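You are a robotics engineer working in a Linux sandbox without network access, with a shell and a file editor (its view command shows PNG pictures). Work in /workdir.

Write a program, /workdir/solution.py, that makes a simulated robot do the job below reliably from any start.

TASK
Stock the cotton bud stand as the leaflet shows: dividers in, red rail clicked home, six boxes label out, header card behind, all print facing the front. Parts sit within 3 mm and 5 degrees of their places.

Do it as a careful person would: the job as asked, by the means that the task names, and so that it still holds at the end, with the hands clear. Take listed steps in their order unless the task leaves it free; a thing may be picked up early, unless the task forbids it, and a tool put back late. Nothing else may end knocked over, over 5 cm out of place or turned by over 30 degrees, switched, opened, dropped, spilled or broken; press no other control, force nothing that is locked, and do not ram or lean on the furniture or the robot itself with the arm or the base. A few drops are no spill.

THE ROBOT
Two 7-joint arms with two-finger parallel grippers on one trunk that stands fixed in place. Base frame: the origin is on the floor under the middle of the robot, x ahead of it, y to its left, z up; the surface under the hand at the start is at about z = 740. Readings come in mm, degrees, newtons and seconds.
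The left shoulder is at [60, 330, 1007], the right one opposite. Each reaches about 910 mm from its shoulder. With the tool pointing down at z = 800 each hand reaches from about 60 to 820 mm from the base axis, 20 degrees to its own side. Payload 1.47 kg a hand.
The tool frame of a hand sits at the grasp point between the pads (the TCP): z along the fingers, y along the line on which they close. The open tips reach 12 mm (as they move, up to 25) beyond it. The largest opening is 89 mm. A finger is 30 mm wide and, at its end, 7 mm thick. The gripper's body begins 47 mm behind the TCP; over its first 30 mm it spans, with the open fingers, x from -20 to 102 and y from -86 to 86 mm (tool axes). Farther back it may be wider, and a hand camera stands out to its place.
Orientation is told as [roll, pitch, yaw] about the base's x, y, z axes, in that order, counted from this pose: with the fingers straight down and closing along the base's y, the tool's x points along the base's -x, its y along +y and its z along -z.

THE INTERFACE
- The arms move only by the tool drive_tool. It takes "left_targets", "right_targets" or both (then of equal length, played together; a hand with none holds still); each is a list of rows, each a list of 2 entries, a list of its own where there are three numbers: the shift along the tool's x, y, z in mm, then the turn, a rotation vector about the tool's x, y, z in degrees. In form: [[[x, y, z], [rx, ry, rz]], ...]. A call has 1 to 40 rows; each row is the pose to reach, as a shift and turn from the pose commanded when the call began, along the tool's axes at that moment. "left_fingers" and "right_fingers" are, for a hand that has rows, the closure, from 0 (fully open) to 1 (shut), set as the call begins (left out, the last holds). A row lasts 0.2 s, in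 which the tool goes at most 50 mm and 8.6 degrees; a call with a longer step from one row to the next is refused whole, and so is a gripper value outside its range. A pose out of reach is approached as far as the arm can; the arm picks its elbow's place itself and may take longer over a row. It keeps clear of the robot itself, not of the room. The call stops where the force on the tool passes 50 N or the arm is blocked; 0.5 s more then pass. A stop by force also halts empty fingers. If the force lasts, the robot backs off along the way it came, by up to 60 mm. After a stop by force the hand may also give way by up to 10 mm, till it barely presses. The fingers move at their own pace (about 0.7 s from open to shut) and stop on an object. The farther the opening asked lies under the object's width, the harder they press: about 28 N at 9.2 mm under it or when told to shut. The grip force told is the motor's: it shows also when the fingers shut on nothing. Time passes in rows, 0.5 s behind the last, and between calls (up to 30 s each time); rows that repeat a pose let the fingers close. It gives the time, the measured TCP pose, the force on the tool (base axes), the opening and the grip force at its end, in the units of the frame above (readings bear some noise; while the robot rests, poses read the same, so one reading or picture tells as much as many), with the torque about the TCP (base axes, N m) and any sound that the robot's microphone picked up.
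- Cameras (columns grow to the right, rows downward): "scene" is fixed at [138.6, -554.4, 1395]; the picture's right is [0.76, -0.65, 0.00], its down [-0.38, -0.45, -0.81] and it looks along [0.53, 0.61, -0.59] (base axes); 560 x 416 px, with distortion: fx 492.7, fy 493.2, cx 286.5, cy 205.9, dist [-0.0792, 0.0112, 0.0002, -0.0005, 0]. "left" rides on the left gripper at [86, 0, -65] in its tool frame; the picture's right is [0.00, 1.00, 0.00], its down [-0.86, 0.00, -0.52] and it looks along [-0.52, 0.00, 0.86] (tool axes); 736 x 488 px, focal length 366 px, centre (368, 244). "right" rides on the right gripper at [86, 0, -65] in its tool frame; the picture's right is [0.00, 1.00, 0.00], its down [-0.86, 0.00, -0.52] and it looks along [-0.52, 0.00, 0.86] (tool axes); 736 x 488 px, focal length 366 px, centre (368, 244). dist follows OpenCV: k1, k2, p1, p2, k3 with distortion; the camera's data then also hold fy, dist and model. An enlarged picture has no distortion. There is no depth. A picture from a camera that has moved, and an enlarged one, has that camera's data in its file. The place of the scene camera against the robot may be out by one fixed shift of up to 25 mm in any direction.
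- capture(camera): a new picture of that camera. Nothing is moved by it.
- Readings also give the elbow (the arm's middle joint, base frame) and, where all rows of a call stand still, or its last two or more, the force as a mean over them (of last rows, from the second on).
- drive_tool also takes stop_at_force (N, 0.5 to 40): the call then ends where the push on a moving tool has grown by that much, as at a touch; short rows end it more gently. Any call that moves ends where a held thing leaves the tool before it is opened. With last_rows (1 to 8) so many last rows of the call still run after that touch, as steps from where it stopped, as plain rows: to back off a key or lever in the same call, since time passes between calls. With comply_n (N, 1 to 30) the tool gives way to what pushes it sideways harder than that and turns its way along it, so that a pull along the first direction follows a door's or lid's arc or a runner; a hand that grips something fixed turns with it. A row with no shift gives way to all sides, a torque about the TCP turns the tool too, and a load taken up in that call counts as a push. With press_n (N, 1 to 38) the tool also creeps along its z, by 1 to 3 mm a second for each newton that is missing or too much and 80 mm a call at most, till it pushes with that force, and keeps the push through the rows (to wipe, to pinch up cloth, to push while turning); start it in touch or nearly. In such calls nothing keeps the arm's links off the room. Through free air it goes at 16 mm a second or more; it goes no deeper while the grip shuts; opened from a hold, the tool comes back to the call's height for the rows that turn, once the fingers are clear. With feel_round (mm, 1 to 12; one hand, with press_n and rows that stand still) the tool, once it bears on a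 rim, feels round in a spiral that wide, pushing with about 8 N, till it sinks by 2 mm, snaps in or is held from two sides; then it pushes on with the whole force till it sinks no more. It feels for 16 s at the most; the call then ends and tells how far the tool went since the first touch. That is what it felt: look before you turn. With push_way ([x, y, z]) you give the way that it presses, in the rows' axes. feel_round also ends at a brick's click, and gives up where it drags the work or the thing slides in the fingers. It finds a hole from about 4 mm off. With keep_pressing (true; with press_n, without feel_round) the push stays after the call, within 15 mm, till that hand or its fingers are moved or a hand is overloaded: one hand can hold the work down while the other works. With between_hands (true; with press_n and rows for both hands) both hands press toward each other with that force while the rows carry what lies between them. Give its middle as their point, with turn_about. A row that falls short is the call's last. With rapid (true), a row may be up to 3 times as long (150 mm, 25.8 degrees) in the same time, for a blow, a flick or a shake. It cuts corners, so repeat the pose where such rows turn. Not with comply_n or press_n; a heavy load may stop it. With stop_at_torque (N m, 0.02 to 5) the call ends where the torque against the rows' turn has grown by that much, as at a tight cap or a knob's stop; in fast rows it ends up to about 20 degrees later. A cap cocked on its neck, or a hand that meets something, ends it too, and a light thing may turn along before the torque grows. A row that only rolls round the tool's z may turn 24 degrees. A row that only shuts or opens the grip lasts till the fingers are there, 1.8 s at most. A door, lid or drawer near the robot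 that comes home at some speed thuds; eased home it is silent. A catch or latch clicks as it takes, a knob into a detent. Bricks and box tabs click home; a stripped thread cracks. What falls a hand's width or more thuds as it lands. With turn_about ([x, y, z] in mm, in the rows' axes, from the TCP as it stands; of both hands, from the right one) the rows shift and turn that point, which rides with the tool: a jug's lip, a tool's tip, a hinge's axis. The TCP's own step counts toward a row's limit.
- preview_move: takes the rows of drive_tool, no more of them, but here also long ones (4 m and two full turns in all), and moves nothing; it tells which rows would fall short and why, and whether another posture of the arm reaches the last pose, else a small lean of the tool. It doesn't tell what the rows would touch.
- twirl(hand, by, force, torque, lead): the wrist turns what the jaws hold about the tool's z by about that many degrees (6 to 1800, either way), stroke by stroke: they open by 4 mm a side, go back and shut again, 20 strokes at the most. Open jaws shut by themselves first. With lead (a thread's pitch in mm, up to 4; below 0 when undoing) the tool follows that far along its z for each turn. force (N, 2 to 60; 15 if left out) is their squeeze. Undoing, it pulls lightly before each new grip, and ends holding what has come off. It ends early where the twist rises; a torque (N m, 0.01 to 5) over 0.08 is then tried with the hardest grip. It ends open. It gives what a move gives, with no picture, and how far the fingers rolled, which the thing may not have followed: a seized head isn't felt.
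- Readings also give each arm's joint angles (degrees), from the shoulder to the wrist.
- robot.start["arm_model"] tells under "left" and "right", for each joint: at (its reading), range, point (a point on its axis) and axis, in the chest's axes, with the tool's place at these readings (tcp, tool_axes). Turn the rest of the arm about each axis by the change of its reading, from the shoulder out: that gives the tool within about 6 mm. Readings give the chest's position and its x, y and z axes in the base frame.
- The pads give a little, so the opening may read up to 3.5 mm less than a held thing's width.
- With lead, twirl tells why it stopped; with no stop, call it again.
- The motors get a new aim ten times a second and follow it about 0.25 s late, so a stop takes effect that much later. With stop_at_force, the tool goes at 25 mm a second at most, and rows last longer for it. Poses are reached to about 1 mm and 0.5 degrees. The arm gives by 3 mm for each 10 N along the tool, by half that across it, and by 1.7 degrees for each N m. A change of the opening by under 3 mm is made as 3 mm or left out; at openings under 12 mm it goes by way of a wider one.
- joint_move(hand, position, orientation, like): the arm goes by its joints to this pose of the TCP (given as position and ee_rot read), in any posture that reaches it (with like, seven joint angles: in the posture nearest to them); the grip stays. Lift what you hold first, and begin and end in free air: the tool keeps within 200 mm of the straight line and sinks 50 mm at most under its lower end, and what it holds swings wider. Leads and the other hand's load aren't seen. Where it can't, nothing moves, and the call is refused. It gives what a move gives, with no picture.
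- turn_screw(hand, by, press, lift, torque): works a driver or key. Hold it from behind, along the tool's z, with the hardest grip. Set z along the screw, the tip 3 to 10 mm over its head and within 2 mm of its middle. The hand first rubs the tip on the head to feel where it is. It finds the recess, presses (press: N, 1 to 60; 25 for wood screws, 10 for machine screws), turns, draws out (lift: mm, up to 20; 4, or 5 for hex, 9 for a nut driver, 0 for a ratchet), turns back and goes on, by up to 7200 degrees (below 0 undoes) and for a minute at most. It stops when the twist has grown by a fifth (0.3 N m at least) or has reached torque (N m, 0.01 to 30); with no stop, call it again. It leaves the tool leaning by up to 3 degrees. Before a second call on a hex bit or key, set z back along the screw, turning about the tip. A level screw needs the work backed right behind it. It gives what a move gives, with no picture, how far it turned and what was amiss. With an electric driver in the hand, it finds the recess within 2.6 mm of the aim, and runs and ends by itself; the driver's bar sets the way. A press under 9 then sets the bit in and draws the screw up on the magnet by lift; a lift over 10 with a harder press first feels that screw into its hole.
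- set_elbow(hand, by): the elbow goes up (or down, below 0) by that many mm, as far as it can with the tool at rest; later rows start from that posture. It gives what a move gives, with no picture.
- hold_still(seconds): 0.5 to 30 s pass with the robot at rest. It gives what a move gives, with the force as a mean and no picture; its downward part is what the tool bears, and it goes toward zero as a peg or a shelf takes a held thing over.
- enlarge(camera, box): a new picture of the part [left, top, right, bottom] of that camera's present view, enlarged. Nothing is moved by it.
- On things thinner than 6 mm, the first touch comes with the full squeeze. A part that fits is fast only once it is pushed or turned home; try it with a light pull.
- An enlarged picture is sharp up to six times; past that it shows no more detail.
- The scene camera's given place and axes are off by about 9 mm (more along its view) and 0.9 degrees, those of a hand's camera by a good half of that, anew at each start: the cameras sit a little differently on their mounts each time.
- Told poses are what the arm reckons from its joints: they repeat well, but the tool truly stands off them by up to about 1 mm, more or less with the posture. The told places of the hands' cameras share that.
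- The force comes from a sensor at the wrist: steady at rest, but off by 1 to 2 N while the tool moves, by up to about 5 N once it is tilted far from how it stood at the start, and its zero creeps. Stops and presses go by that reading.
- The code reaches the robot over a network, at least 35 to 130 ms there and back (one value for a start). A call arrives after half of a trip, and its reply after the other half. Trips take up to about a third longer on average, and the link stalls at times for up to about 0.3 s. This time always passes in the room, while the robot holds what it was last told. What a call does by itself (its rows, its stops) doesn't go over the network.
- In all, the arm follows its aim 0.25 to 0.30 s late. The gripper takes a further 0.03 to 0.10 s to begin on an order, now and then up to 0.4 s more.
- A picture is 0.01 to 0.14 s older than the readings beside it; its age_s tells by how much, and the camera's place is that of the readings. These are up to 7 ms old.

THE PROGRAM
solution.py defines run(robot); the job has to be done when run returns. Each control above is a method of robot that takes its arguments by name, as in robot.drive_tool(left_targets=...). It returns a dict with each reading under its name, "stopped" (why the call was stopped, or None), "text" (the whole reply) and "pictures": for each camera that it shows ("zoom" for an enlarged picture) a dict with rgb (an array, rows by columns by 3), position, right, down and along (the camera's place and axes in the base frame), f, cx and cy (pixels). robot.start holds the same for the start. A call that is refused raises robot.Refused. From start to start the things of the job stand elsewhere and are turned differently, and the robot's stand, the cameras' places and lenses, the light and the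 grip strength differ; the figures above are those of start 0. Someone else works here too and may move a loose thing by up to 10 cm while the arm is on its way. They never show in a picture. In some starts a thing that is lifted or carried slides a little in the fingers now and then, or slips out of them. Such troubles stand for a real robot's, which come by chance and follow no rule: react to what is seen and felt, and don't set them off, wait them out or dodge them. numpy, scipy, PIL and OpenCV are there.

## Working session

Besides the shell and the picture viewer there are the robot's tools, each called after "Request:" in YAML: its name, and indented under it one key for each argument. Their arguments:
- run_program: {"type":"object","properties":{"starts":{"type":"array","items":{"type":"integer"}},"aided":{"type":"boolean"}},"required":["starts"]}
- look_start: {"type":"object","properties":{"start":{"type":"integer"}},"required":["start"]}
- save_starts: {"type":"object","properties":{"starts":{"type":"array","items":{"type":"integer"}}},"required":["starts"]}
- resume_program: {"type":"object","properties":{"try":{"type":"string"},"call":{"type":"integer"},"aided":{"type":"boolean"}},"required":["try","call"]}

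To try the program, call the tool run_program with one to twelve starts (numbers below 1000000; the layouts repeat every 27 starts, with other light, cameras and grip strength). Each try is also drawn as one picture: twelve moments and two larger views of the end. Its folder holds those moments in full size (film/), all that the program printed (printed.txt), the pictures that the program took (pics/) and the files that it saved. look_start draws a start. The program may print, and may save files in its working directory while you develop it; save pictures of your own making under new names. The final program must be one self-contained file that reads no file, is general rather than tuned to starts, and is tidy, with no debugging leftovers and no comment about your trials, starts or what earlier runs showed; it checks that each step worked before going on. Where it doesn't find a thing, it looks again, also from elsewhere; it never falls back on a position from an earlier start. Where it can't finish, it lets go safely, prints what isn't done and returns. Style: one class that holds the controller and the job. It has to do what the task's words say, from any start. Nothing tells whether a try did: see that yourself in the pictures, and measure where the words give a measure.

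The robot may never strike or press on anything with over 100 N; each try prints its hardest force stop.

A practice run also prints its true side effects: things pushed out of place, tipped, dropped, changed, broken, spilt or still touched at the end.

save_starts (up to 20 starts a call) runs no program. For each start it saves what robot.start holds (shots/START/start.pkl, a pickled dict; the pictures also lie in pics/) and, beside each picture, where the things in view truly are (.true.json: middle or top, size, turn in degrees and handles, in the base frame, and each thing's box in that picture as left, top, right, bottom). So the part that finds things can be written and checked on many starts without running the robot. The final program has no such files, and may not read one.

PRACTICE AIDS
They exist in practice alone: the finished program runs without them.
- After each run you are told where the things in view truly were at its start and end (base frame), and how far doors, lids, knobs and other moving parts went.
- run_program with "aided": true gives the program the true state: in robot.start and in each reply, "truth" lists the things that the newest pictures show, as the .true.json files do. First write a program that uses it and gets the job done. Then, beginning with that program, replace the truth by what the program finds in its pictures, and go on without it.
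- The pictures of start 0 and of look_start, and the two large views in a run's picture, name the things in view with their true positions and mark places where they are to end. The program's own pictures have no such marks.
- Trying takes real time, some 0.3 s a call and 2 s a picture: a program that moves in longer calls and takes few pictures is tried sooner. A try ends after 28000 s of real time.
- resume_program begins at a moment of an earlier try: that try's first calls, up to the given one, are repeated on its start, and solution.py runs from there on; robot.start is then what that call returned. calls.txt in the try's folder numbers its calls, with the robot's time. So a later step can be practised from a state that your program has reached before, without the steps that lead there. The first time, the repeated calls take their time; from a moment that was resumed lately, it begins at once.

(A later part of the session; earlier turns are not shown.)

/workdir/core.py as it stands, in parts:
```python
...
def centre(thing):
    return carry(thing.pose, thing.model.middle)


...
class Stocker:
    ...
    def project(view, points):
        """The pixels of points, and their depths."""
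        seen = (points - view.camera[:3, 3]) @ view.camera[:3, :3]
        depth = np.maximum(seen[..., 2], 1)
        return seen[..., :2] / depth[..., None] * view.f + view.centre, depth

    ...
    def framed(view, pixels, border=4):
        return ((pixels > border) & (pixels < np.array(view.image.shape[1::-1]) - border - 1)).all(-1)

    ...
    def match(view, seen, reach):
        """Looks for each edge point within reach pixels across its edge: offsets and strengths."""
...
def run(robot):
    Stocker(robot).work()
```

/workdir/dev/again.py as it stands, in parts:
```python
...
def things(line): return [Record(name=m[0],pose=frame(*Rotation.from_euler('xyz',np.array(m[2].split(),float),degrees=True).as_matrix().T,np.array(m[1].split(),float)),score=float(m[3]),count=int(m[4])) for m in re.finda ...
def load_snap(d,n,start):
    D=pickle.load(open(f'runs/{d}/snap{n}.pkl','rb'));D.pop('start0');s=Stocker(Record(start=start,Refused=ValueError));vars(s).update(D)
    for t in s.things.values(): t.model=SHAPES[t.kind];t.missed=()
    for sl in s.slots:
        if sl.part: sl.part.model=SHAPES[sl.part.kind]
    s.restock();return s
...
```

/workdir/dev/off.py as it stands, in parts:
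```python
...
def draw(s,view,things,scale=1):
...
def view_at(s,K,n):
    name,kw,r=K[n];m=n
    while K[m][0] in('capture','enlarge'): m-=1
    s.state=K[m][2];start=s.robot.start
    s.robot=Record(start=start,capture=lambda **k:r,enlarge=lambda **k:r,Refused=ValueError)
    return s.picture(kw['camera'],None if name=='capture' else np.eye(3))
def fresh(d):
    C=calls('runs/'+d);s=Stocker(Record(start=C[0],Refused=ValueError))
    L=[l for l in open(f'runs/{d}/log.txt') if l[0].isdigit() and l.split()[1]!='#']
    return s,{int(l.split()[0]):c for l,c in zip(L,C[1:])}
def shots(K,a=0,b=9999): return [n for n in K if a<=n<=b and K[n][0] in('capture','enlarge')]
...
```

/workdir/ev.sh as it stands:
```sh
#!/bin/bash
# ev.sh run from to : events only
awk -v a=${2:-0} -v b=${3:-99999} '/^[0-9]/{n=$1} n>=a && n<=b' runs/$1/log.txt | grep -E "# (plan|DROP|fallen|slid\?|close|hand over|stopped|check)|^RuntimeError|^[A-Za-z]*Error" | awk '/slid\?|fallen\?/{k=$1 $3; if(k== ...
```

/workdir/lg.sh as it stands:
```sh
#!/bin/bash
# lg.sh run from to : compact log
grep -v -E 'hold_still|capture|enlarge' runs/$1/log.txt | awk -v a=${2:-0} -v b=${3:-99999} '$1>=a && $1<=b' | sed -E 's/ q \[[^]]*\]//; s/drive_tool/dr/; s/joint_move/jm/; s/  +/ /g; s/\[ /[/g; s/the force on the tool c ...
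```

Request:
run_program:
  starts: [87,94,96,75,97,98,99,100,101,102,103,104]
  aided: true

```text
start 87: the program ran to its end; ended at 1107 s after 584 calls; force stops 0; side effects: none; picture: runs/045_start87/film.png
truly, at the start (base frame, mm): cotton bud stand middle [656.0, 108.0, 780.0], turned -97.0 degrees; lane divider middle [524.0, 493.0, 798.0], turned 13.0 degrees; lane divider middle [484.0, -268.0, 798.0], turned 10.0 degrees; header card middle [514.0, 533.0, 841.0], turned 13.0 degrees; new bud box middle [438.0, 358.0, 778.0], turned -96.0 degrees; new bud box middle [521.0, 367.0, 778.0], turned 97.0 degrees; new bud box middle [832.0, 336.0, 778.0], turned -93.0 degrees; new bud box middle [461.0, -156.0, 778.0], turned -162.0 degrees; new bud box middle [615.0, -173.0, 778.0], turned -93.0 degrees; new bud box middle [713.0, -176.0, 778.0], turned 129.0 degrees; price rail middle [494.0, 82.0, 761.0], turned -83.0 degrees; rail rest middle [494.0, 82.0, 747.0], turned -83.0 degrees; divider rest middle [484.0, -268.0, 755.0], turned 10.0 degrees
truly, at the end (base frame, mm): cotton bud stand middle [653.0, 107.0, 780.0], turned -96.0 degrees; lane divider middle [656.0, 165.0, 798.0], turned -6.0 degrees; lane divider middle [646.0, 50.0, 799.0], turned -6.0 degrees; header card middle [722.0, 101.0, 871.0], turned -96.0 degrees; new bud box middle [678.0, 105.0, 844.0], turned -96.0 degrees; new bud box middle [690.0, 219.0, 844.0], turned -96.0 degrees; new bud box middle [598.0, -2.0, 796.0], turned -96.0 degrees; new bud box middle [620.0, 225.0, 796.0], turned -96.0 degrees; new bud box middle [666.0, -9.0, 844.0], turned -96.0 degrees; new bud box middle [608.0, 111.0, 796.0], turned -96.0 degrees; price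 rail middle [583.0, 115.0, 762.0], turned -96.0 degrees; almond tester middle [520.0, -435.0, 792.0], turned -10.0 degrees; divider rest middle [484.0, -268.0, 755.0], turned 11.0 degrees; wild fig tester middle [605.0, -425.0, 792.0], turned -78.0 degrees
drops {1: 61, 7: 239, 9: 11}
Setback: the left divider slipped out of the fingers.
Setback: the box 2 is not where it was.
Setback: the box 2 slipped out of the fingers.
Setback: the box 1 slipped out of the fingers.
The stand is stocked.
cpu 190 calls 584

start 94: the program ran to its end; ended at 1127 s after 607 calls; force stops 0; side effects: none; picture: runs/045_start94/film.png
truly, at the start (base frame, mm): cotton bud stand middle [681.0, 16.0, 780.0], turned -90.0 degrees; lane divider middle [576.0, 372.0, 798.0], turned -10.0 degrees; lane divider middle [591.0, -419.0, 798.0], turned 18.0 degrees; header card middle [583.0, 412.0, 841.0], turned -10.0 degrees; new bud box middle [410.0, 158.0, 778.0], turned -75.0 degrees; new bud box middle [601.0, 262.0, 778.0], turned 98.0 degrees; new bud box middle [754.0, 303.0, 778.0], turned -109.0 degrees; new bud box middle [438.0, -286.0, 778.0], turned 9.0 degrees; new bud box middle [608.0, -270.0, 778.0], turned -101.0 degrees; new bud box middle [763.0, -283.0, 778.0], turned -111.0 degrees; price rail middle [516.0, -31.0, 761.0], turned -86.0 degrees; rail rest middle [516.0, -31.0, 747.0], turned -86.0 degrees; divider rest middle [591.0, -419.0, 755.0], turned 18.0 degrees; almond tester middle [520.0, -535.0, 792.0], turned -10.0 degrees
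truly, at the end (base frame, mm): cotton bud stand middle [677.0, 15.0, 780.0], turned -88.0 degrees; lane divider middle [673.0, 73.0, 799.0], turned 2.0 degrees; lane divider middle [677.0, -42.0, 799.0], turned 2.0 degrees; header card middle [750.0, 18.0, 871.0], turned -88.0 degrees; new bud box middle [702.0, 15.0, 844.0], turned -89.0 degrees; new bud box middle [699.0, 130.0, 844.0], turned -89.0 degrees; new bud box middle [631.0, 129.0, 796.0], turned -89.0 degrees; new bud box middle [632.0, 14.0, 796.0], turned -89.0 degrees; new bud box middle [706.0, -99.0, 844.0], turned -89.0 degrees; new bud box middle [635.0, -101.0, 796.0], turned -89.0 degrees; price rail middle [607.0, 13.0, 762.0], turned -89.0 degrees; almond tester middle [520.0, -535.0, 792.0], turned -10.0 degrees; card rest middle [580.0, 391.0, 755.0], turned -10.0 degrees
drops {1: 42, 5: 285, 9: 13}
Setback: the left divider slipped out of the fingers.
Setback: the rail slipped out of the fingers.
Setback: the box 4 slipped out of the fingers.
Setback: the box 1 is not where it was.
The stand is stocked.
cpu 157 calls 607

start 96: the program ran to its end; ended at 596 s after 329 calls; force stops 0; side effects: none; picture: runs/045_start96/film.png
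truly, at the start (base frame, mm): cotton bud stand middle [739.0, -6.0, 780.0], turned -94.0 degrees; lane divider middle [674.0, 416.0, 798.0], turned -19.0 degrees; lane divider middle [696.0, -410.0, 798.0], turned -5.0 degrees; header card middle [687.0, 455.0, 841.0], turned -19.0 degrees; new bud box middle [447.0, 241.0, 778.0], turned -88.0 degrees; new bud box middle [581.0, 288.0, 778.0], turned 84.0 degrees; new bud box middle [687.0, 275.0, 778.0], turned -123.0 degrees; new bud box middle [538.0, -301.0, 778.0], turned 105.0 degrees; new bud box middle [646.0, -306.0, 778.0], turned -94.0 degrees; new bud box middle [741.0, -288.0, 778.0], turned -78.0 degrees; price rail middle [535.0, 13.0, 761.0], turned -81.0 degrees; rail rest middle [535.0, 13.0, 747.0], turned -81.0 degrees
truly, at the end (base frame, mm): cotton bud stand middle [739.0, -6.0, 780.0], turned -94.0 degrees; lane divider middle [742.0, 51.0, 799.0], turned -4.0 degrees; lane divider middle [733.0, -63.0, 799.0], turned -4.0 degrees; header card middle [764.0, 425.0, 863.0], turned -19.0 degrees; new bud box middle [447.0, 241.0, 778.0], turned -88.0 degrees; new bud box middle [581.0, 288.0, 778.0], turned 84.0 degrees; new bud box middle [687.0, 275.0, 778.0], turned -123.0 degrees; new bud box middle [538.0, -301.0, 778.0], turned 105.0 degrees; new bud box middle [646.0, -306.0, 778.0], turned -94.0 degrees; new bud box middle [741.0, -288.0, 778.0], turned -78.0 degrees; price rail middle [535.0, 13.0, 761.0], turned -81.0 degrees
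drops {2: 13, 3: 149, 9: 12}
Setback: the rail slipped out of the fingers.
Setback: the rail is not to be found.
Setback: the rail is not to be found.
Setback: the rail is not to be found.
Setback: the rail is not to be found.
Setback: the rail is not to be found.
Setback: the rail is not to be found.
Setback: the rail is not to be found.
Not done: rail, box, box, box, box, box, box, card
cpu 113 calls 329

start 75: the program ran to its end; ended at 392 s after 207 calls; force stops 0; side effects: none; picture: runs/045_start75/film.png
truly, at the start (base frame, mm): cotton bud stand middle [706.0, -38.0, 780.0], turned -88.0 degrees; lane divider middle [685.0, 338.0, 798.0], turned -7.0 degrees; lane divider middle [503.0, -418.0, 798.0], turned 4.0 degrees; header card middle [691.0, 379.0, 841.0], turned -7.0 degrees; new bud box middle [494.0, 214.0, 778.0], turned -74.0 degrees; new bud box middle [608.0, 210.0, 778.0], turned 90.0 degrees; new bud box middle [683.0, 233.0, 778.0], turned -84.0 degrees; new bud box middle [438.0, -299.0, 778.0], turned 83.0 degrees; new bud box middle [619.0, -322.0, 778.0], turned -90.0 degrees; new bud box middle [722.0, -283.0, 778.0], turned 37.0 degrees; price rail middle [529.0, -37.0, 761.0], turned -107.0 degrees; rail rest middle [529.0, -37.0, 747.0], turned -107.0 degrees; divider rest middle [503.0, -418.0, 755.0], turned 4.0 degrees; card rest middle [688.0, 358.0, 755.0], turned -7.0 degrees
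truly, at the end (base frame, mm): cotton bud stand middle [706.0, -38.0, 780.0], turned -88.0 degrees; lane divider middle [479.0, -107.0, 766.0], turned 103.0 degrees; lane divider middle [707.0, -95.0, 799.0], turned 2.0 degrees; header card middle [773.0, 365.0, 863.0], turned -8.0 degrees; new bud box middle [494.0, 214.0, 778.0], turned -74.0 degrees; new bud box middle [607.0, 190.0, 778.0], turned 88.0 degrees; new bud box middle [686.0, 190.0, 778.0], turned -88.0 degrees; new bud box middle [438.0, -299.0, 778.0], turned 83.0 degrees; new bud box middle [619.0, -322.0, 778.0], turned -90.0 degrees; new bud box middle [722.0, -283.0, 778.0], turned 37.0 degrees; price rail middle [539.0, -39.0, 761.0], turned -106.0 degrees; divider rest middle [503.0, -418.0, 755.0], turned 4.0 degrees
drops {1: 61, 7: 239, 9: 11}
Setback: the left divider cannot be brought to its place as it is held.
Setback: the left divider is not to be seen in the hand.
Setback: the fingers did not close on the left divider.
Setback: the left divider is not to be seen in the hand.
Setback: the left divider is not to be seen in the hand.
Setback: the left divider is not to be seen in the hand.
Setback: the left divider is not to be seen in the hand.
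Setback: the left divider is not to be seen in the hand.
Not done: divider, rail, box, box, box, box, box, box, card
cpu 60 calls 207

start 97: the program ran to its end; ended at 1134 s after 591 calls; force stops 0; side effects: none; picture: runs/045_start97/film.png
truly, at the start (base frame, mm): cotton bud stand middle [642.0, 100.0, 780.0], turned -90.0 degrees; lane divider middle [543.0, 482.0, 798.0], turned -3.0 degrees; lane divider middle [709.0, -327.0, 798.0], turned 11.0 degrees; header card middle [545.0, 523.0, 841.0], turned -3.0 degrees; new bud box middle [495.0, 381.0, 778.0], turned -78.0 degrees; new bud box middle [593.0, 378.0, 778.0], turned 85.0 degrees; new bud box middle [774.0, 380.0, 778.0], turned -138.0 degrees; new bud box middle [466.0, -148.0, 778.0], turned 77.0 degrees; new bud box middle [563.0, -201.0, 778.0], turned -104.0 degrees; new bud box middle [694.0, -183.0, 778.0], turned -55.0 degrees; price rail middle [457.0, 106.0, 761.0], turned -102.0 degrees; rail rest middle [457.0, 106.0, 747.0], turned -102.0 degrees; card rest middle [544.0, 502.0, 755.0], turned -3.0 degrees
truly, at the end (base frame, mm): cotton bud stand middle [642.0, 100.0, 780.0], turned -90.0 degrees; lane divider middle [641.0, 158.0, 799.0], turned 0.0 degrees; lane divider middle [641.0, 43.0, 799.0], turned 0.0 degrees; header card middle [712.0, 101.0, 871.0], turned -90.0 degrees; new bud box middle [667.0, 100.0, 844.0], turned -90.0 degrees; new bud box middle [667.0, 215.0, 844.0], turned -90.0 degrees; new bud box middle [597.0, 215.0, 796.0], turned -90.0 degrees; new bud box middle [598.0, -15.0, 796.0], turned -90.0 degrees; new bud box middle [667.0, -14.0, 844.0], turned -90.0 degrees; new bud box middle [599.0, 100.0, 796.0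], turned -90.0 degrees; price rail middle [572.0, 100.0, 762.0], turned -90.0 degrees; almond tester middle [520.0, -435.0, 792.0], turned -10.0 degrees; wild fig tester middle [605.0, -425.0, 792.0], turned -78.0 degrees
drops {1: 61, 7: 239, 9: 11}
Setback: the left divider is not to be seen in the hand.
Setback: the left divider cannot be brought to its place as it is held.
Setback: the fingers did not close on the left divider.
Setback: the left divider cannot be brought to its place as it is held.
Setback: the rail is not where it was.
Setback: the box 2 slipped out of the fingers.
The stand is stocked.
cpu 157 calls 591

start 98: the program ran to its end; ended at 325 s after 156 calls; force stops 0; side effects: none; picture: runs/045_start98/film.png
truly, at the start (base frame, mm): cotton bud stand middle [660.0, -8.0, 780.0], turned -89.0 degrees; lane divider middle [638.0, 414.0, 798.0], turned -29.0 degrees; lane divider middle [591.0, -385.0, 798.0], turned -2.0 degrees; header card middle [657.0, 449.0, 841.0], turned -29.0 degrees; new bud box middle [519.0, 272.0, 778.0], turned -105.0 degrees; new bud box middle [635.0, 264.0, 778.0], turned 96.0 degrees; new bud box middle [742.0, 248.0, 778.0], turned -96.0 degrees; new bud box middle [512.0, -245.0, 778.0], turned 113.0 degrees; new bud box middle [625.0, -265.0, 778.0], turned -90.0 degrees; new bud box middle [751.0, -311.0, 778.0], turned 36.0 degrees; price rail middle [455.0, 19.0, 761.0], turned -67.0 degrees; rail rest middle [455.0, 19.0, 747.0], turned -67.0 degrees; divider rest middle [591.0, -385.0, 755.0], turned -2.0 degrees; card rest middle [647.0, 431.0, 755.0], turned -29.0 degrees
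truly, at the end (base frame, mm): cotton bud stand middle [660.0, -8.0, 780.0], turned -89.0 degrees; lane divider middle [659.0, -66.0, 799.0], turned 0.0 degrees; lane divider middle [623.0, -392.0, 772.0], turned 14.0 degrees; header card middle [729.0, 410.0, 863.0], turned -29.0 degrees; new bud box middle [519.0, 272.0, 778.0], turned -105.0 degrees; new bud box middle [635.0, 264.0, 778.0], turned 96.0 degrees; new bud box middle [742.0, 248.0, 778.0], turned -96.0 degrees; new bud box middle [512.0, -245.0, 778.0], turned 113.0 degrees; new bud box middle [633.0, -236.0, 778.0], turned -89.0 degrees; new bud box middle [761.0, -325.0, 778.0], turned 58.0 degrees; price rail middle [455.0, 19.0, 761.0], turned -67.0 degrees; almond tester middle [520.0, -535.0, 792.0], turned -10.0 degrees
drops {0: 20, 7: 299, 9: 17}
Setback: the right divider slipped out of the fingers.
Setback: no divider can be brought to its place.
Setback: no divider can be brought to its place.
Setback: no divider can be brought to its place.
Setback: no divider can be brought to its place.
Setback: no divider can be brought to its place.
Setback: no divider can be brought to its place.
Setback: no divider can be brought to its place.
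Setback: no divider can be brought to its place.
Not done: divider, rail, box, box, box, box, box, box, card
cpu 67 calls 156

start 99: the program ran to its end; ended at 303 s after 149 calls; force stops 0; side effects: none; picture: runs/045_start99/film.png
truly, at the start (base frame, mm): cotton bud stand middle [672.0, 44.0, 780.0], turned -89.0 degrees; lane divider middle [687.0, 461.0, 798.0], turned 11.0 degrees; lane divider middle [716.0, -351.0, 798.0], turned -20.0 degrees; header card middle [679.0, 501.0, 841.0], turned 11.0 degrees; new bud box middle [470.0, 319.0, 778.0], turned -103.0 degrees; new bud box middle [562.0, 306.0, 778.0], turned 100.0 degrees; new bud box middle [812.0, 284.0, 778.0], turned -90.0 degrees; new bud box middle [456.0, -219.0, 778.0], turned 99.0 degrees; new bud box middle [587.0, -232.0, 778.0], turned -89.0 degrees; new bud box middle [711.0, -213.0, 778.0], turned -84.0 degrees; price rail middle [516.0, 39.0, 761.0], turned -99.0 degrees; rail rest middle [516.0, 39.0, 747.0], turned -99.0 degrees; almond tester middle [520.0, -485.0, 792.0], turned -10.0 degrees; wild fig tester middle [605.0, -475.0, 792.0], turned -78.0 degrees; divider rest middle [716.0, -351.0, 755.0], turned -20.0 degrees
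truly, at the end (base frame, mm): cotton bud stand middle [672.0, 44.0, 780.0], turned -89.0 degrees; lane divider middle [618.0, 150.0, 784.0], turned 45.0 degrees; lane divider middle [671.0, -14.0, 799.0], turned 1.0 degrees; header card middle [760.0, 516.0, 863.0], turned 11.0 degrees; new bud box middle [400.0, 346.0, 761.0], turned -120.0 degrees; new bud box middle [410.0, 194.0, 761.0], turned -130.0 degrees; new bud box middle [812.0, 284.0, 778.0], turned -90.0 degrees; new bud box middle [456.0, -219.0, 778.0], turned 99.0 degrees; new bud box middle [587.0, -232.0, 778.0], turned -89.0 degrees; new bud box middle [711.0, -213.0, 778.0], turned -84.0 degrees; price rail middle [507.0, 21.0, 761.0], turned -98.0 degrees; almond tester middle [520.0, -485.0, 792.0], turned -10.0 degrees
drops {1: 61, 7: 239, 9: 11}
Setback: the left divider slipped out of the fingers.
Setback: no divider can be brought to its place.
Setback: no divider can be brought to its place.
Setback: no divider can be brought to its place.
Setback: no divider can be brought to its place.
Setback: no divider can be brought to its place.
Setback: no divider can be brought to its place.
Setback: no divider can be brought to its place.
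Not done: divider, rail, box, box, box, box, box, box, card
cpu 96 calls 149

start 100: the program ran to its end; ended at 1007 s after 547 calls; force stops 0; side effects: none; picture: runs/045_start100/film.png
truly, at the start (base frame, mm): cotton bud stand middle [753.0, 84.0, 780.0], turned -88.0 degrees; lane divider middle [694.0, 503.0, 798.0], turned 13.0 degrees; lane divider middle [583.0, -308.0, 798.0], turned 7.0 degrees; header card middle [685.0, 542.0, 841.0], turned 13.0 degrees; new bud box middle [560.0, 391.0, 778.0], turned -88.0 degrees; new bud box middle [641.0, 381.0, 778.0], turned 100.0 degrees; new bud box middle [725.0, 370.0, 778.0], turned -90.0 degrees; new bud box middle [453.0, -109.0, 778.0], turned 92.0 degrees; new bud box middle [641.0, -182.0, 778.0], turned -77.0 degrees; new bud box middle [757.0, -176.0, 778.0], turned -80.0 degrees; price rail middle [569.0, 95.0, 761.0], turned -74.0 degrees; large wash carton middle [450.0, 778.0, 807.0], turned -96.0 degrees; price card middle [340.0, 780.0, 776.0], turned 180.0 degrees; divider rest middle [583.0, -308.0, 755.0], turned 7.0 degrees; price card rest middle [340.0, 780.0, 751.0], turned -180.0 degrees; rail rest middle [569.0, 95.0, 747.0], turned -74.0 degrees
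truly, at the end (base frame, mm): cotton bud stand middle [725.0, 77.0, 780.0], turned -77.0 degrees; lane divider middle [711.0, 133.0, 799.0], turned 12.0 degrees; lane divider middle [735.0, 21.0, 798.0], turned 12.0 degrees; header card middle [892.0, 497.0, 760.0], turned 29.0 degrees; new bud box middle [724.0, 195.0, 844.0], turned -78.0 degrees; new bud box middle [773.0, -29.0, 844.0], turned -77.0 degrees; new bud box middle [749.0, 83.0, 844.0], turned -77.0 degrees; new bud box middle [656.0, 180.0, 796.0], turned -78.0 degrees; new bud box middle [680.0, 69.0, 796.0], turned -78.0 degrees; new bud box middle [706.0, -44.0, 796.0], turned -78.0 degrees; price rail middle [656.0, 62.0, 762.0], turned -78.0 degrees; divider rest middle [583.0, -309.0, 755.0], turned 7.0 degrees
drops {0: 26, 6: 182, 9: 37}
Setback: the box 4 is not where it was.
Setback: the box 4 slipped out of the fingers.
Setback: the card slipped out of the fingers.
Setback: no card can be brought to its place.
Setback: no card can be brought to its place.
Setback: no card can be brought to its place.
Setback: no card can be brought to its place.
Setback: no card can be brought to its place.
Setback: no card can be brought to its place.
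Setback: no card can be brought to its place.
Not done: card
cpu 139 calls 547

start 101: the program ran to its end; ended at 610 s after 338 calls; force stops 0; side effects: none; picture: runs/045_start101/film.png
truly, at the start (base frame, mm): cotton bud stand middle [697.0, -3.0, 780.0], turned -84.0 degrees; lane divider middle [685.0, 402.0, 798.0], turned 15.0 degrees; lane divider middle [603.0, -400.0, 798.0], turned 4.0 degrees; header card middle [675.0, 441.0, 841.0], turned 15.0 degrees; new bud box middle [477.0, 271.0, 778.0], turned -99.0 degrees; new bud box middle [616.0, 278.0, 778.0], turned 108.0 degrees; new bud box middle [756.0, 275.0, 778.0], turned -109.0 degrees; new bud box middle [522.0, -250.0, 778.0], turned 80.0 degrees; new bud box middle [615.0, -285.0, 778.0], turned -97.0 degrees; new bud box middle [706.0, -289.0, 778.0], turned -69.0 degrees; price rail middle [457.0, 19.0, 761.0], turned -90.0 degrees; rail rest middle [457.0, 19.0, 747.0], turned -90.0 degrees; almond ticket middle [480.0, -685.0, 771.0], turned -90.0 degrees; almond tester middle [520.0, -535.0, 792.0], turned -10.0 degrees; wild fig ticket middle [480.0, -760.0, 771.0], turned -90.0 degrees; ticket rest middle [480.0, -760.0, 751.0], turned -90.0 degrees
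truly, at the end (base frame, mm): cotton bud stand middle [697.0, -3.0, 780.0], turned -84.0 degrees; lane divider middle [689.0, 54.0, 799.0], turned 6.0 degrees; lane divider middle [702.0, -61.0, 799.0], turned 6.0 degrees; header card middle [755.0, 463.0, 863.0], turned 15.0 degrees; new bud box middle [477.0, 271.0, 778.0], turned -99.0 degrees; new bud box middle [616.0, 278.0, 778.0], turned 108.0 degrees; new bud box middle [756.0, 275.0, 778.0], turned -109.0 degrees; new bud box middle [522.0, -250.0, 778.0], turned 80.0 degrees; new bud box middle [615.0, -285.0, 778.0], turned -97.0 degrees; new bud box middle [706.0, -289.0, 778.0], turned -69.0 degrees; price rail middle [456.0, 19.0, 761.0], turned -90.0 degrees; almond tester middle [520.0, -535.0, 792.0], turned -10.0 degrees
drops {2: 5, 4: 238, 9: 18}
Setback: the rail slipped out of the fingers.
Setback: the rail is not to be found.
Setback: the rail is not to be found.
Setback: the rail is not to be found.
Setback: the rail is not to be found.
Setback: the rail is not to be found.
Setback: the rail is not to be found.
Setback: the rail is not to be found.
Not done: rail, box, box, box, box, box, box, card
cpu 113 calls 338

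start 102: the program ran to its end; ended at 292 s after 151 calls; force stops 0; side effects: none; picture: runs/045_start102/film.png
truly, at the start (base frame, mm): cotton bud stand middle [706.0, -38.0, 780.0], turned -88.0 degrees; lane divider middle [685.0, 338.0, 798.0], turned -7.0 degrees; lane divider middle [503.0, -418.0, 798.0], turned 4.0 degrees; header card middle [691.0, 379.0, 841.0], turned -7.0 degrees; new bud box middle [494.0, 214.0, 778.0], turned -74.0 degrees; new bud box middle [608.0, 210.0, 778.0], turned 90.0 degrees; new bud box middle [683.0, 233.0, 778.0], turned -84.0 degrees; new bud box middle [438.0, -299.0, 778.0], turned 83.0 degrees; new bud box middle [619.0, -322.0, 778.0], turned -90.0 degrees; new bud box middle [722.0, -283.0, 778.0], turned 37.0 degrees; price rail middle [529.0, -37.0, 761.0], turned -107.0 degrees; divider rest middle [503.0, -418.0, 755.0], turned 4.0 degrees; rail rest middle [529.0, -37.0, 747.0], turned -107.0 degrees; card rest middle [688.0, 358.0, 755.0], turned -7.0 degrees; almond tester middle [520.0, -585.0, 792.0], turned -10.0 degrees
truly, at the end (base frame, mm): cotton bud stand middle [706.0, -38.0, 780.0], turned -88.0 degrees; lane divider middle [641.0, 308.0, 799.0], turned 19.0 degrees; lane divider middle [707.0, -95.0, 799.0], turned 2.0 degrees; header card middle [772.0, 367.0, 863.0], turned -7.0 degrees; new bud box middle [494.0, 214.0, 778.0], turned -74.0 degrees; new bud box middle [608.0, 208.0, 778.0], turned 90.0 degrees; new bud box middle [684.0, 230.0, 778.0], turned -84.0 degrees; new bud box middle [438.0, -299.0, 778.0], turned 83.0 degrees; new bud box middle [619.0, -322.0, 778.0], turned -90.0 degrees; new bud box middle [722.0, -283.0, 778.0], turned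 37.0 degrees; price rail middle [529.0, -37.0, 761.0], turned -107.0 degrees; divider rest middle [503.0, -418.0, 755.0], turned 4.0 degrees
drops {1: 61, 7: 239, 9: 11}
Setback: the left divider slipped out of the fingers.
Setback: no divider can be brought to its place.
Setback: no divider can be brought to its place.
Setback: no divider can be brought to its place.
Setback: no divider can be brought to its place.
Setback: no divider can be brought to its place.
Setback: no divider can be brought to its place.
Setback: no divider can be brought to its place.
Not done: divider, rail, box, box, box, box, box, box, card
cpu 69 calls 151

start 103: the program ran to its end; ended at 2139 s after 990 calls; force stops 0; side effects: none; picture: runs/045_start103/film.png
truly, at the start (base frame, mm): cotton bud stand middle [689.0, 96.0, 780.0], turned -87.0 degrees; lane divider middle [735.0, 459.0, 798.0], turned 2.0 degrees; lane divider middle [737.0, -276.0, 798.0], turned 6.0 degrees; header card middle [733.0, 499.0, 841.0], turned 2.0 degrees; new bud box middle [433.0, 285.0, 778.0], turned 82.0 degrees; new bud box middle [668.0, 351.0, 778.0], turned 99.0 degrees; new bud box middle [772.0, 360.0, 778.0], turned -91.0 degrees; new bud box middle [557.0, -161.0, 778.0], turned 79.0 degrees; new bud box middle [640.0, -166.0, 778.0], turned -75.0 degrees; new bud box middle [794.0, -160.0, 778.0], turned -63.0 degrees; price rail middle [526.0, 96.0, 761.0], turned -84.0 degrees; price card middle [340.0, 780.0, 776.0], turned -180.0 degrees; large wash carton middle [450.0, 778.0, 807.0], turned -96.0 degrees; price card rest middle [340.0, 780.0, 751.0], turned -180.0 degrees; small cream carton middle [550.0, 780.0, 785.0], turned -177.0 degrees
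truly, at the end (base frame, mm): cotton bud stand middle [687.0, 95.0, 780.0], turned -86.0 degrees; lane divider middle [682.0, 152.0, 798.0], turned 4.0 degrees; lane divider middle [690.0, 38.0, 799.0], turned 4.0 degrees; header card middle [817.0, 503.0, 863.0], turned 3.0 degrees; new bud box middle [712.0, 97.0, 844.0], turned -86.0 degrees; new bud box middle [706.0, 212.0, 844.0], turned -86.0 degrees; new bud box middle [645.0, 207.0, 802.0], turned -86.0 degrees; new bud box middle [642.0, 92.0, 796.0], turned -86.0 degrees; new bud box middle [719.0, -17.0, 844.0], turned -86.0 degrees; new bud box middle [360.0, 100.0, 778.0], turned -86.0 degrees; price rail middle [617.0, 91.0, 762.0], turned -86.0 degrees; almond tester middle [570.0, -435.0, 792.0], turned -10.0 degrees
drops {1: 61, 7: 239, 9: 11}
Setback: the left divider slipped out of the fingers.
Setback: the box 1 is not where it was.
Setback: the box 1 slipped out of the fingers.
Setback: no hold on a box serves.
Setback: no hold on a box serves.
Setback: no hold on a box serves.
Setback: the box 3 slipped out of the fingers.
Setback: the box 3 slipped out of the fingers.
Setback: no hold on a box serves.
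Not done: box, box, card
cpu 560 calls 990

start 104: the program ran to its end; ended at 1031 s after 532 calls; force stops 0; side effects: none; picture: runs/045_start104/film.png
truly, at the start (base frame, mm): cotton bud stand middle [693.0, 108.0, 780.0], turned -92.0 degrees; lane divider middle [768.0, 508.0, 798.0], turned 6.0 degrees; lane divider middle [732.0, -296.0, 798.0], turned -13.0 degrees; header card middle [764.0, 549.0, 841.0], turned 6.0 degrees; new bud box middle [534.0, 370.0, 778.0], turned -69.0 degrees; new bud box middle [624.0, 389.0, 778.0], turned 83.0 degrees; new bud box middle [707.0, 380.0, 778.0], turned -80.0 degrees; new bud box middle [544.0, -191.0, 778.0], turned 56.0 degrees; new bud box middle [658.0, -167.0, 778.0], turned 80.0 degrees; new bud box middle [760.0, -179.0, 778.0], turned -93.0 degrees; price rail middle [518.0, 91.0, 761.0], turned -84.0 degrees; rail rest middle [518.0, 91.0, 747.0], turned -84.0 degrees; almond tester middle [570.0, -435.0, 792.0], turned -10.0 degrees; divider rest middle [732.0, -296.0, 755.0], turned -13.0 degrees
truly, at the end (base frame, mm): cotton bud stand middle [682.0, 106.0, 780.0], turned -88.0 degrees; lane divider middle [678.0, 163.0, 799.0], turned 2.0 degrees; lane divider middle [683.0, 48.0, 799.0], turned 3.0 degrees; header card middle [751.0, 109.0, 871.0], turned -88.0 degrees; new bud box middle [706.0, 107.0, 844.0], turned -87.0 degrees; new bud box middle [711.0, -8.0, 844.0], turned -88.0 degrees; new bud box middle [701.0, 221.0, 844.0], turned -88.0 degrees; new bud box middle [638.0, 103.0, 796.0], turned -87.0 degrees; new bud box middle [642.0, -11.0, 796.0], turned -87.0 degrees; new bud box middle [633.0, 217.0, 796.0], turned -88.0 degrees;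 price rail middle [612.0, 103.0, 762.0], turned -88.0 degrees; almond tester middle [570.0, -435.0, 792.0], turned -10.0 degrees
drops {1: 40, 3: 228, 9: 9}
Setback: the left divider slipped out of the fingers.
Setback: the box 2 slipped out of the fingers.
The stand is stocked.
cpu 165 calls 532
```

```bash
cd /workdir && W=150 ./ev.sh 045_start103 380 990 | grep -v "close look" | head -70
```

```text
381 # slid? [box 1 [692.8 345.7 740.4] [-0.1 0. -90.4] s=0.92 n=1200]
381 # plan box 1 left 3.93 26 43 [0. 0. 73.44 0. 180. 0. ]
399 # DROP [box 1 [636.3 208.4 844.2] [8. 0.1 -86. ] s=0.92 n=1200] 4 5
!! the box 1 slipped out of the fingers
426 # slid? [box 1 [775. 123.5 740.1] [0. 0. -118.5] s=0.16 n=295]
426 # fallen? [box 1 [623.1 205.4 771.1] [-35.4 -0.6 -86.1] s=0.83 n=1558]
426 # plan box 3 right 4.25 42 43 [-26.75 0. 57.44 180. 0. 0. ]
445 # plan box 3 right 1.03 42 43 [0. 0. 57.44 0. 180. 0. ]
460 # plan box 3 right 1.03 42 43 [0. 0. 57.44 0. 180. 0. ]
474 # plan box 3 right 1.03 42 43 [0. 0. 57.44 0. 180. 0. ]
488 # plan box 3 right 1.03 42 43 [0. 0. 57.44 0. 180. 0. ]
502 # plan box 3 right 1.03 42 43 [0. 0. 57.44 0. 180. 0. ]
516 # plan box 3 right 1.03 42 43 [0. 0. 57.44 0. 180. 0. ]
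!! no hold on a box serves
532 # plan box 3 right 1.03 42 43 [0. 0. 57.44 0. 180. 0. ]
545 # plan box 3 right 1.03 42 43 [0. 0. 57.44 0. 180. 0. ]
559 # plan box 3 right 1.03 42 43 [0. 0. 57.44 0. 180. 0. ]
573 # plan box 3 right 1.03 42 43 [0. 0. 57.44 0. 180. 0. ]
587 # plan box 3 right 1.03 42 43 [0. 0. 57.44 0. 180. 0. ]
601 # plan box 3 right 1.03 42 43 [0. 0. 57.44 0. 180. 0. ]
615 # plan box 3 right 1.03 42 43 [0. 0. 57.44 0. 180. 0. ]
!! no hold on a box serves
631 # plan box 3 right 1.03 42 43 [0. 0. 57.44 0. 180. 0. ]
645 # plan box 3 right 1.03 42 43 [0. 0. 57.44 0. 180. 0. ]
659 # plan box 3 right 1.03 42 43 [0. 0. 57.44 0. 180. 0. ]
673 # plan box 3 right 1.03 42 43 [0. 0. 57.44 0. 180. 0. ]
687 # plan box 3 right 1.03 42 43 [0. 0. 57.44 0. 180. 0. ]
701 # plan box 3 right 1.03 42 43 [0. 0. 57.44 0. 180. 0. ]
715 # plan box 3 right 1.03 42 43 [0. 0. 57.44 0. 180. 0. ]
!! no hold on a box serves
731 # plan box 3 right 1.03 42 43 [0. 0. 57.44 0. 180. 0. ]
744 # plan box 3 right 1.03 42 43 [0. 0. 57.44 0. 180. 0. ]
758 # plan box 3 right 1.03 42 43 [0. 0. 57.44 0. 180. 0. ]
772 # plan box 3 right 1.03 42 43 [0. 0. 57.44 0. 180. 0. ]
!! the box 3 slipped out of the fingers
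808 # slid? [box 3 [360.3 100.3 740.6] [-0.2 -0. -85.3] s=0.85 n=1442]
808 # plan box 3 right 1.03 42 43 [0. 0. 57.44 0. 180. 0. ]
823 # plan box 3 right 1.03 42 43 [0. 0. 57.44 0. 180. 0. ]
837 # plan box 3 right 1.03 42 43 [0. 0. 57.44 0. 180. 0. ]
851 # plan box 3 right 1.03 42 43 [0. 0. 57.44 0. 180. 0. ]
!! the box 3 slipped out of the fingers
887 # slid? [box 3 [359.8 104.6 740.3] [-0. -0. -86.1] s=0.83 n=1362]
887 # plan box 3 right 1.03 42 43 [0. 0. 57.44 0. 180. 0. ]
903 # plan box 3 right 1.03 42 43 [0. 0. 57.44 0. 180. 0. ]
917 # plan box 3 right 1.03 42 43 [0. 0. 57.44 0. 180. 0. ]
931 # plan box 3 right 1.03 42 43 [0. 0. 57.44 0. 180. 0. ]
945 # plan box 3 right 1.03 42 43 [0. 0. 57.44 0. 180. 0. ]
959 # plan box 3 right 1.03 42 43 [0. 0. 57.44 0. 180. 0. ]
973 # plan box 3 right 1.03 42 43 [0. 0. 57.44 0. 180. 0. ]
!! no hold on a box serves
```

```bash
cd /workdir && cat > t5.py <<'E'
import glob,re,numpy as np
n=0
for f in sorted(glob.glob('runs/0[3-4]*/log.txt')):
    L=open(f).read().split('\n');last=None;drop=False;closed=None;prev={}
    for i,l in enumerate(L):
        m=re.match(r'(\d+) +(drive_tool|joint_move) (\w+) t ([\d.]+) \[([^]]*)\].* w ([\d.]+) ([\d.]+)',l)
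        if m:
            h=m[3];p=np.array(eval(m[5]));t=float(m[4]);g=float(m[7])
            if g>10 and prev.get(h,0)<10: closed=(t,p)
            prev[h]=g;last=(t,p)
        if '# DROP' in l: drop=True
        if 'slipped out' in l and l.startswith('Runtime'):
            if not drop and closed: print(f.split('/')[1],l[18:-27],round(last[0]-closed[0],1),'s',round(np.linalg.norm((last[1]-closed[1])[:2])),round((last[1]-closed[1])[2]),end=' | ')
            drop=False
E
python t5.py
```

```text
031_start21 box 3 4.3 s 34 97 | 034_start63 box 5 4.0 s 42 44 | 035_start28 box 6 3.8 s 1 110 | 035_start28 box 4 4.8 s 43 29 | 035_start54 box 3 3.7 s 1 98 | 036_start28 box 3 4.9 s 159 111 | 036_start28 box 3 7.2 s 209 58 | 036_start36 box 6 4.0 s 67 62 | 036_start36 box 4 5.2 s 157 85 | 037_start40 box 5 4.4 s 102 85 | 037_start41 box 6 3.1 s 1 92 | 037_start45 box 4 1.4 s 0 13 | 037_start49 box 3 1.3 s 0 12 | 043_start78 box 3 3.3 s 0 81 | 043_start82 box 3 3.4 s 31 71 | 043_start82 box 6 2.7 s 30 60 | 043_start82 box 1 2.5 s 0 30 | 043_start82 box 1 3.6 s 23 40 | 044_start87 left divider 3.7 s 22 90 | 044_start92 box 6 3.9 s 97 93 | 044_start94 box 2 4.2 s 32 77 | 045_start103 box 3 2.9 s 1 42 | 045_start103 box 3 2.6 s 0 42 | 045_start87 box 1 13.8 s 63 69 | 045_start94 rail 6.0 s 92 50 | 
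```

```bash
cd /workdir && W=170 ./lg.sh 045_start99 96 118 | grep -v "# slid" | head -32; W=150 ./ev.sh 045_start99 118 | head -8
```

```text
96 dr left t 183.4 [741.8, 512.8, 946.3] [0.0, 14.3, -168.8] F [-0.2, 0.0, 0.0] w 3.9 25.5 
97 dr left t 185.0 [741.8, 512.7, 938.8] [0.0, 14.3, -168.8] F [-0.2, 0.1, 0.0] w 3.9 25.8 
98 dr left t 186.4 [741.8, 512.7, 938.8] [0.0, 14.3, -168.8] F [-0.3, 0.1, 0.3] w 17.9 0.1 
99 dr left t 189.2 [729.1, 509.6, 991.0] [0.0, 14.3, -168.8] F [-0.2, 0.0, -0.1] w 17.9 0.1 
102 # plan left divider left 3.17 34 4 [-37.39 0. 57.71 173.87 0. 46.59]
103 dr left t 192.5 [729.2, 509.7, 991.0] [0.0, 14.3, -168.8] F [-0.3, 0.0, 0.0] w 23.9 0.0 
104 dr left t 195.3 [705.3, 473.2, 1006.8] [0.0, 14.3, -168.8] F [-0.1, 0.2, 0.0] w 23.9 0.1 
105 jm left t 197.1 [633.5, 388.8, 882.7] [-0.2, 30.0, -168.7] F [-0.4, -0.4, -0.2] w 23.9 0.0 
106 dr left t 200.4 [623.2, 448.0, 851.4] [-0.1, 29.9, -168.7] F [0.1, 0.3, -0.3] w 23.9 0.0 
108 # close look [left divider [686.9 459.3 745.5] [-0. 0. 11.3] s=0.92 n=74] [card rest [683. 478.9 739.8] [0.1 0. 11.3] s=0.86 n=31] [card [785.5 519.9 771.2] [-1. -15.
109 dr left t 202.6 [622.5, 447.1, 851.1] [-0.1, 29.9, -168.7] F [-0.2, 0.0, 0.1] w 23.9 0.1 
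110 dr left t 206.0 [650.0, 451.8, 803.2] [-0.1, 29.9, -168.7] F [-0.2, 0.0, 0.1] w 23.9 0.0 
111 dr left t 207.3 [649.9, 451.8, 803.0] [-0.1, 29.9, -168.7] F [-0.4, -0.1, 0.0] w 3.9 25.9 
112 dr left t 209.3 [650.0, 451.8, 835.3] [-0.1, 29.8, -168.7] F [-0.3, 0.2, -0.7] w 3.9 26.0 
113 dr left t 211.0 [632.1, 425.7, 847.0] [-0.1, 29.8, -168.7] F [-0.3, -0.1, -0.5] w 3.9 26.3 
114 dr left t 212.2 [626.1, 416.7, 850.9] [-0.1, 29.8, -168.7] F [-0.2, 0.1, 0.1] w 12.0 0.0 
114 # DROP [left divider [668.5 433.1 789.2] [0.1 0.2 11.4] s=0.97 n=203] 3 4
115 dr left t 213.5 [626.1, 416.6, 850.9] [0.0, 29.8, -168.7] F [-0.2, 0.0, -0.1] w 3.9 25.8 
116 dr left t 217.1 [658.3, 131.3, 926.0] [0.6, 30.1, -179.1] F [0.1, -0.4, 2.4] w 5.5 26.6 
117 dr left t 219.9 [628.2, 101.5, 891.8] [0.5, 29.8, -179.0] F [-0.2, 0.0, -0.1] w 0.0 22.3 stopped in row 5 (left hand): the held thing left the tool; the comman 
117 # Traceback (most recent call last):
140 # fallen? [left divider [588.1 190.3 766.6] [69. -23.1 45.4] s=0.93 n=884]
140 # slid? [box 1 [415.7 315.3 739.7] [0. 0. -119.1] s=0.45 n=192]
140 # fallen? [box 1 [379.1 218.3 760.8] [-90.5 -0.2 -129.4] s=0.65 n=853]
140 # slid? [box 2 [419.2 309.8 739.8] [0.1 0. 60.6] s=0.45 n=251]
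140 # fallen? [box 2 [379.5 218. 761.3] [-90.6 -0.2 -129.4] s=0.64 n=855]
140 # slid? [rail [513.1 24.9 744.7] [-0.4 -0. -97.5] s=0.17 n=542] [rail rest [509.6 23.2 739. ] [-0.2 -0.1 -97.5] s=0.91 n=516]
140 # fallen? [rail [319.2 115.8 783.7] [92.1 1.2 51.3] s=0.40 n=141]
!! no divider can be brought to its place
```

```bash
cd /workdir && cat dev/mont.py; ls runs/045_start99/pics | tail -4; ls runs/045_start98/pics | tail -3;  ls runs/045_start102/pics | tail -3
```

```text
import sys,cv2,numpy as np
# usage: mont.py out cols scale rot files...
out,cols,sc,rot=sys.argv[1],int(sys.argv[2]),float(sys.argv[3]),int(sys.argv[4])
ims=[]
for f in sys.argv[5:]:
    im=cv2.imread(f)
    if rot: im=im[::-1,::-1].copy()
    im=cv2.resize(im,None,fx=sc,fy=sc,interpolation=cv2.INTER_AREA if sc<1 else cv2.INTER_CUBIC)
    cv2.putText(im,'/'.join(f.split('/')[-1:])[:-4],(3,14),0,.5,(0,255,255))
    ims.append(im)
H=max(i.shape[0] for i in ims);W=max(i.shape[1] for i in ims)
ims=[cv2.copyMakeBorder(i,0,H-i.shape[0],0,W-i.shape[1],0) for i in ims]
while len(ims)%cols: ims.append(np.zeros_like(ims[0]))
cv2.imwrite(out,np.vstack([np.hstack(ims[i:i+cols]) for i in range(0,len(ims),cols)]))
163_left.json
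163_left.png
166_left.json
166_left.png
172_left.png
173_zoom.json
173_zoom.png
166_left.png
170_left.json
170_left.png
```

```bash
cd /workdir && export OMP_NUM_THREADS=1 OPENBLAS_NUM_THREADS=1; for r in 98 99 102 100; do ls runs/045_start$r/snap* | sed 's/.*snap//; s/.pkl//' | sort -n | tail -2 | tr '\n' ' '; W=130 ./ev.sh 045_start$r | grep -E "fallen|DROP" | tail -2; done; cat > t5.py <<'E'
from dev.again import *
ims=[]
for r in (98,99,102):
    d=f'045_start{r}';s0,K=fresh(d);n=max(int(f.split('snap')[1][:-4]) for f in glob.glob(f'runs/{d}/snap*.pkl'));s=load_snap(d,n,s0.robot.start)
    p=[t for t in s.things.values() if t.astray and t.kind=='divider'][0]
    for m in shots(K)[-5::3]:
        v=view_at(s,K,m);im=draw(s,v,[p],2);c=(s.project(v,centre(p))[0]*2).astype(int);im=np.pad(im,((300,300),(300,300),(0,0)))[c[1]+60:c[1]+540,c[0]+60:c[0]+540];ims.append(im)
cv2.imwrite('m.png',np.vstack([np.hstack(ims[0::2]),np.hstack(ims[1::2])]))
E
python t5.py
```

```text
153 154 57 # DROP [right divider [591.5 -383.2 768.9] [0.2 0. -1.8] s=0.96 n=199] 5 7
86 # fallen? [right divider [637.8 -441.9 771.8] [-90.1 -0.1 14.4] s=0.89 n=787]
145 146 140 # fallen? [box 2 [379.5 218. 761.3] [-90.6 -0.2 -129.4] s=0.64 n=855]
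140 # fallen? [rail [319.2 115.8 783.7] [92.1 1.2 51.3] s=0.40 n=141]
147 148 142 # fallen? [left divider [627.1 349.6 771.5] [58. -0.2 18.6] s=0.91 n=891]
142 # fallen? [rail [525.3 -99.9 750.1] [-94.4 0.2 -109. ] s=0.14 n=249]
544 545 515 # DROP [card [789.8 543.4 833.3] [0.6 -12. 9.3] s=0.92 n=111] 1 22
539 # fallen? [card [844.7 580.2 763.7] [92.5 8.2 29.5] s=0.88 n=714]Traceback (most recent call last):
  File "/workdir/t5.py", line 8, in <module>
    cv2.imwrite('m.png',np.vstack([np.hstack(ims[0::2]),np.hstack(ims[1::2])]))
                                   ~~~~~~~~~^^^^^^^^^^^
    return _nx.concatenate(arrs, 1, dtype=dtype, casting=casting)
           ~~~~~~~~~~~~~~~^^^^^^^^^^^^^^^^^^^^^^^^^^^^^^^^^^^^^^^
ValueError: all the input array dimensions except for the concatenation axis must match exactly, but along dimension 0, the array at index 0 has size 0 and the array at index 1 has size 480
```

View /workdir/m.png

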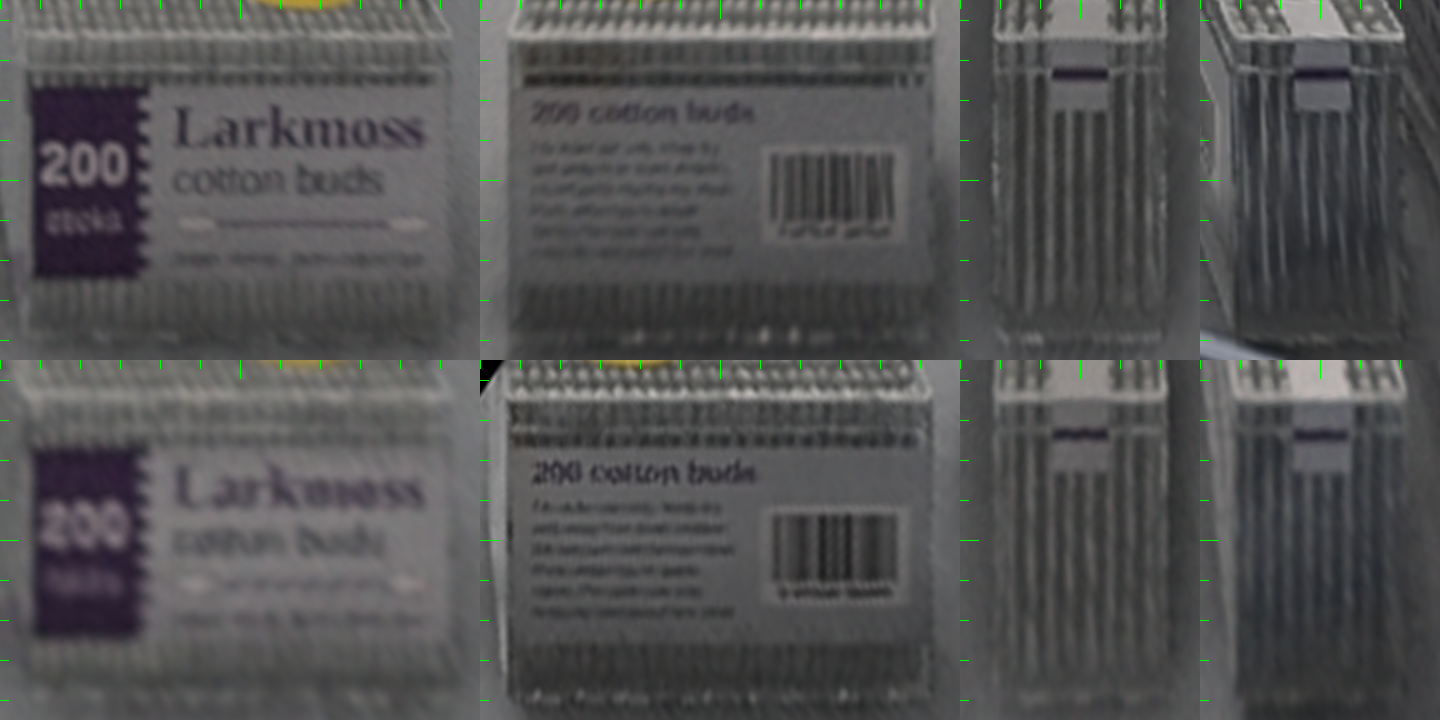

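```bash
cd /workdir && export OMP_NUM_THREADS=1 OPENBLAS_NUM_THREADS=1; cat > dev/see.py <<'E'
"""python -m dev.see run... : the newest pictures of each astray part, from the run's last snapshot"""
from dev.again import *
def last(d):
    s0,K=fresh(d);n=max(int(f.split('snap')[1][:-4]) for f in glob.glob(f'runs/{d}/snap*.pkl'));s=load_snap(d,n,s0.robot.start)
    m=n
    while K[m][0] in('capture','enlarge'): m-=1
    s.state=K[m][2];return s,K
if __name__=='__main__':
    cols=[]
    for d in sys.argv[1:]:
        s,K=last(d);p=[t for t in s.things.values() if t.astray][-1];ims=[]
        for m in shots(K)[::-1]:
            v=view_at(s,K,m);c=s.project(v,centre(p))[0]
            if len(ims)<2 and s.framed(v,c,60):
                c=(c*2).astype(int);ims.append(np.pad(draw(s,v,[p],2),((300,300),(300,300),(0,0)))[c[1]+90:c[1]+510,c[0]+90:c[0]+510])
        cols.append(np.vstack(ims))
    cv2.imwrite('m.png',np.hstack(cols))
E
python -m dev.see 045_start98 045_start99 045_start102
```

```text
(no output)
```

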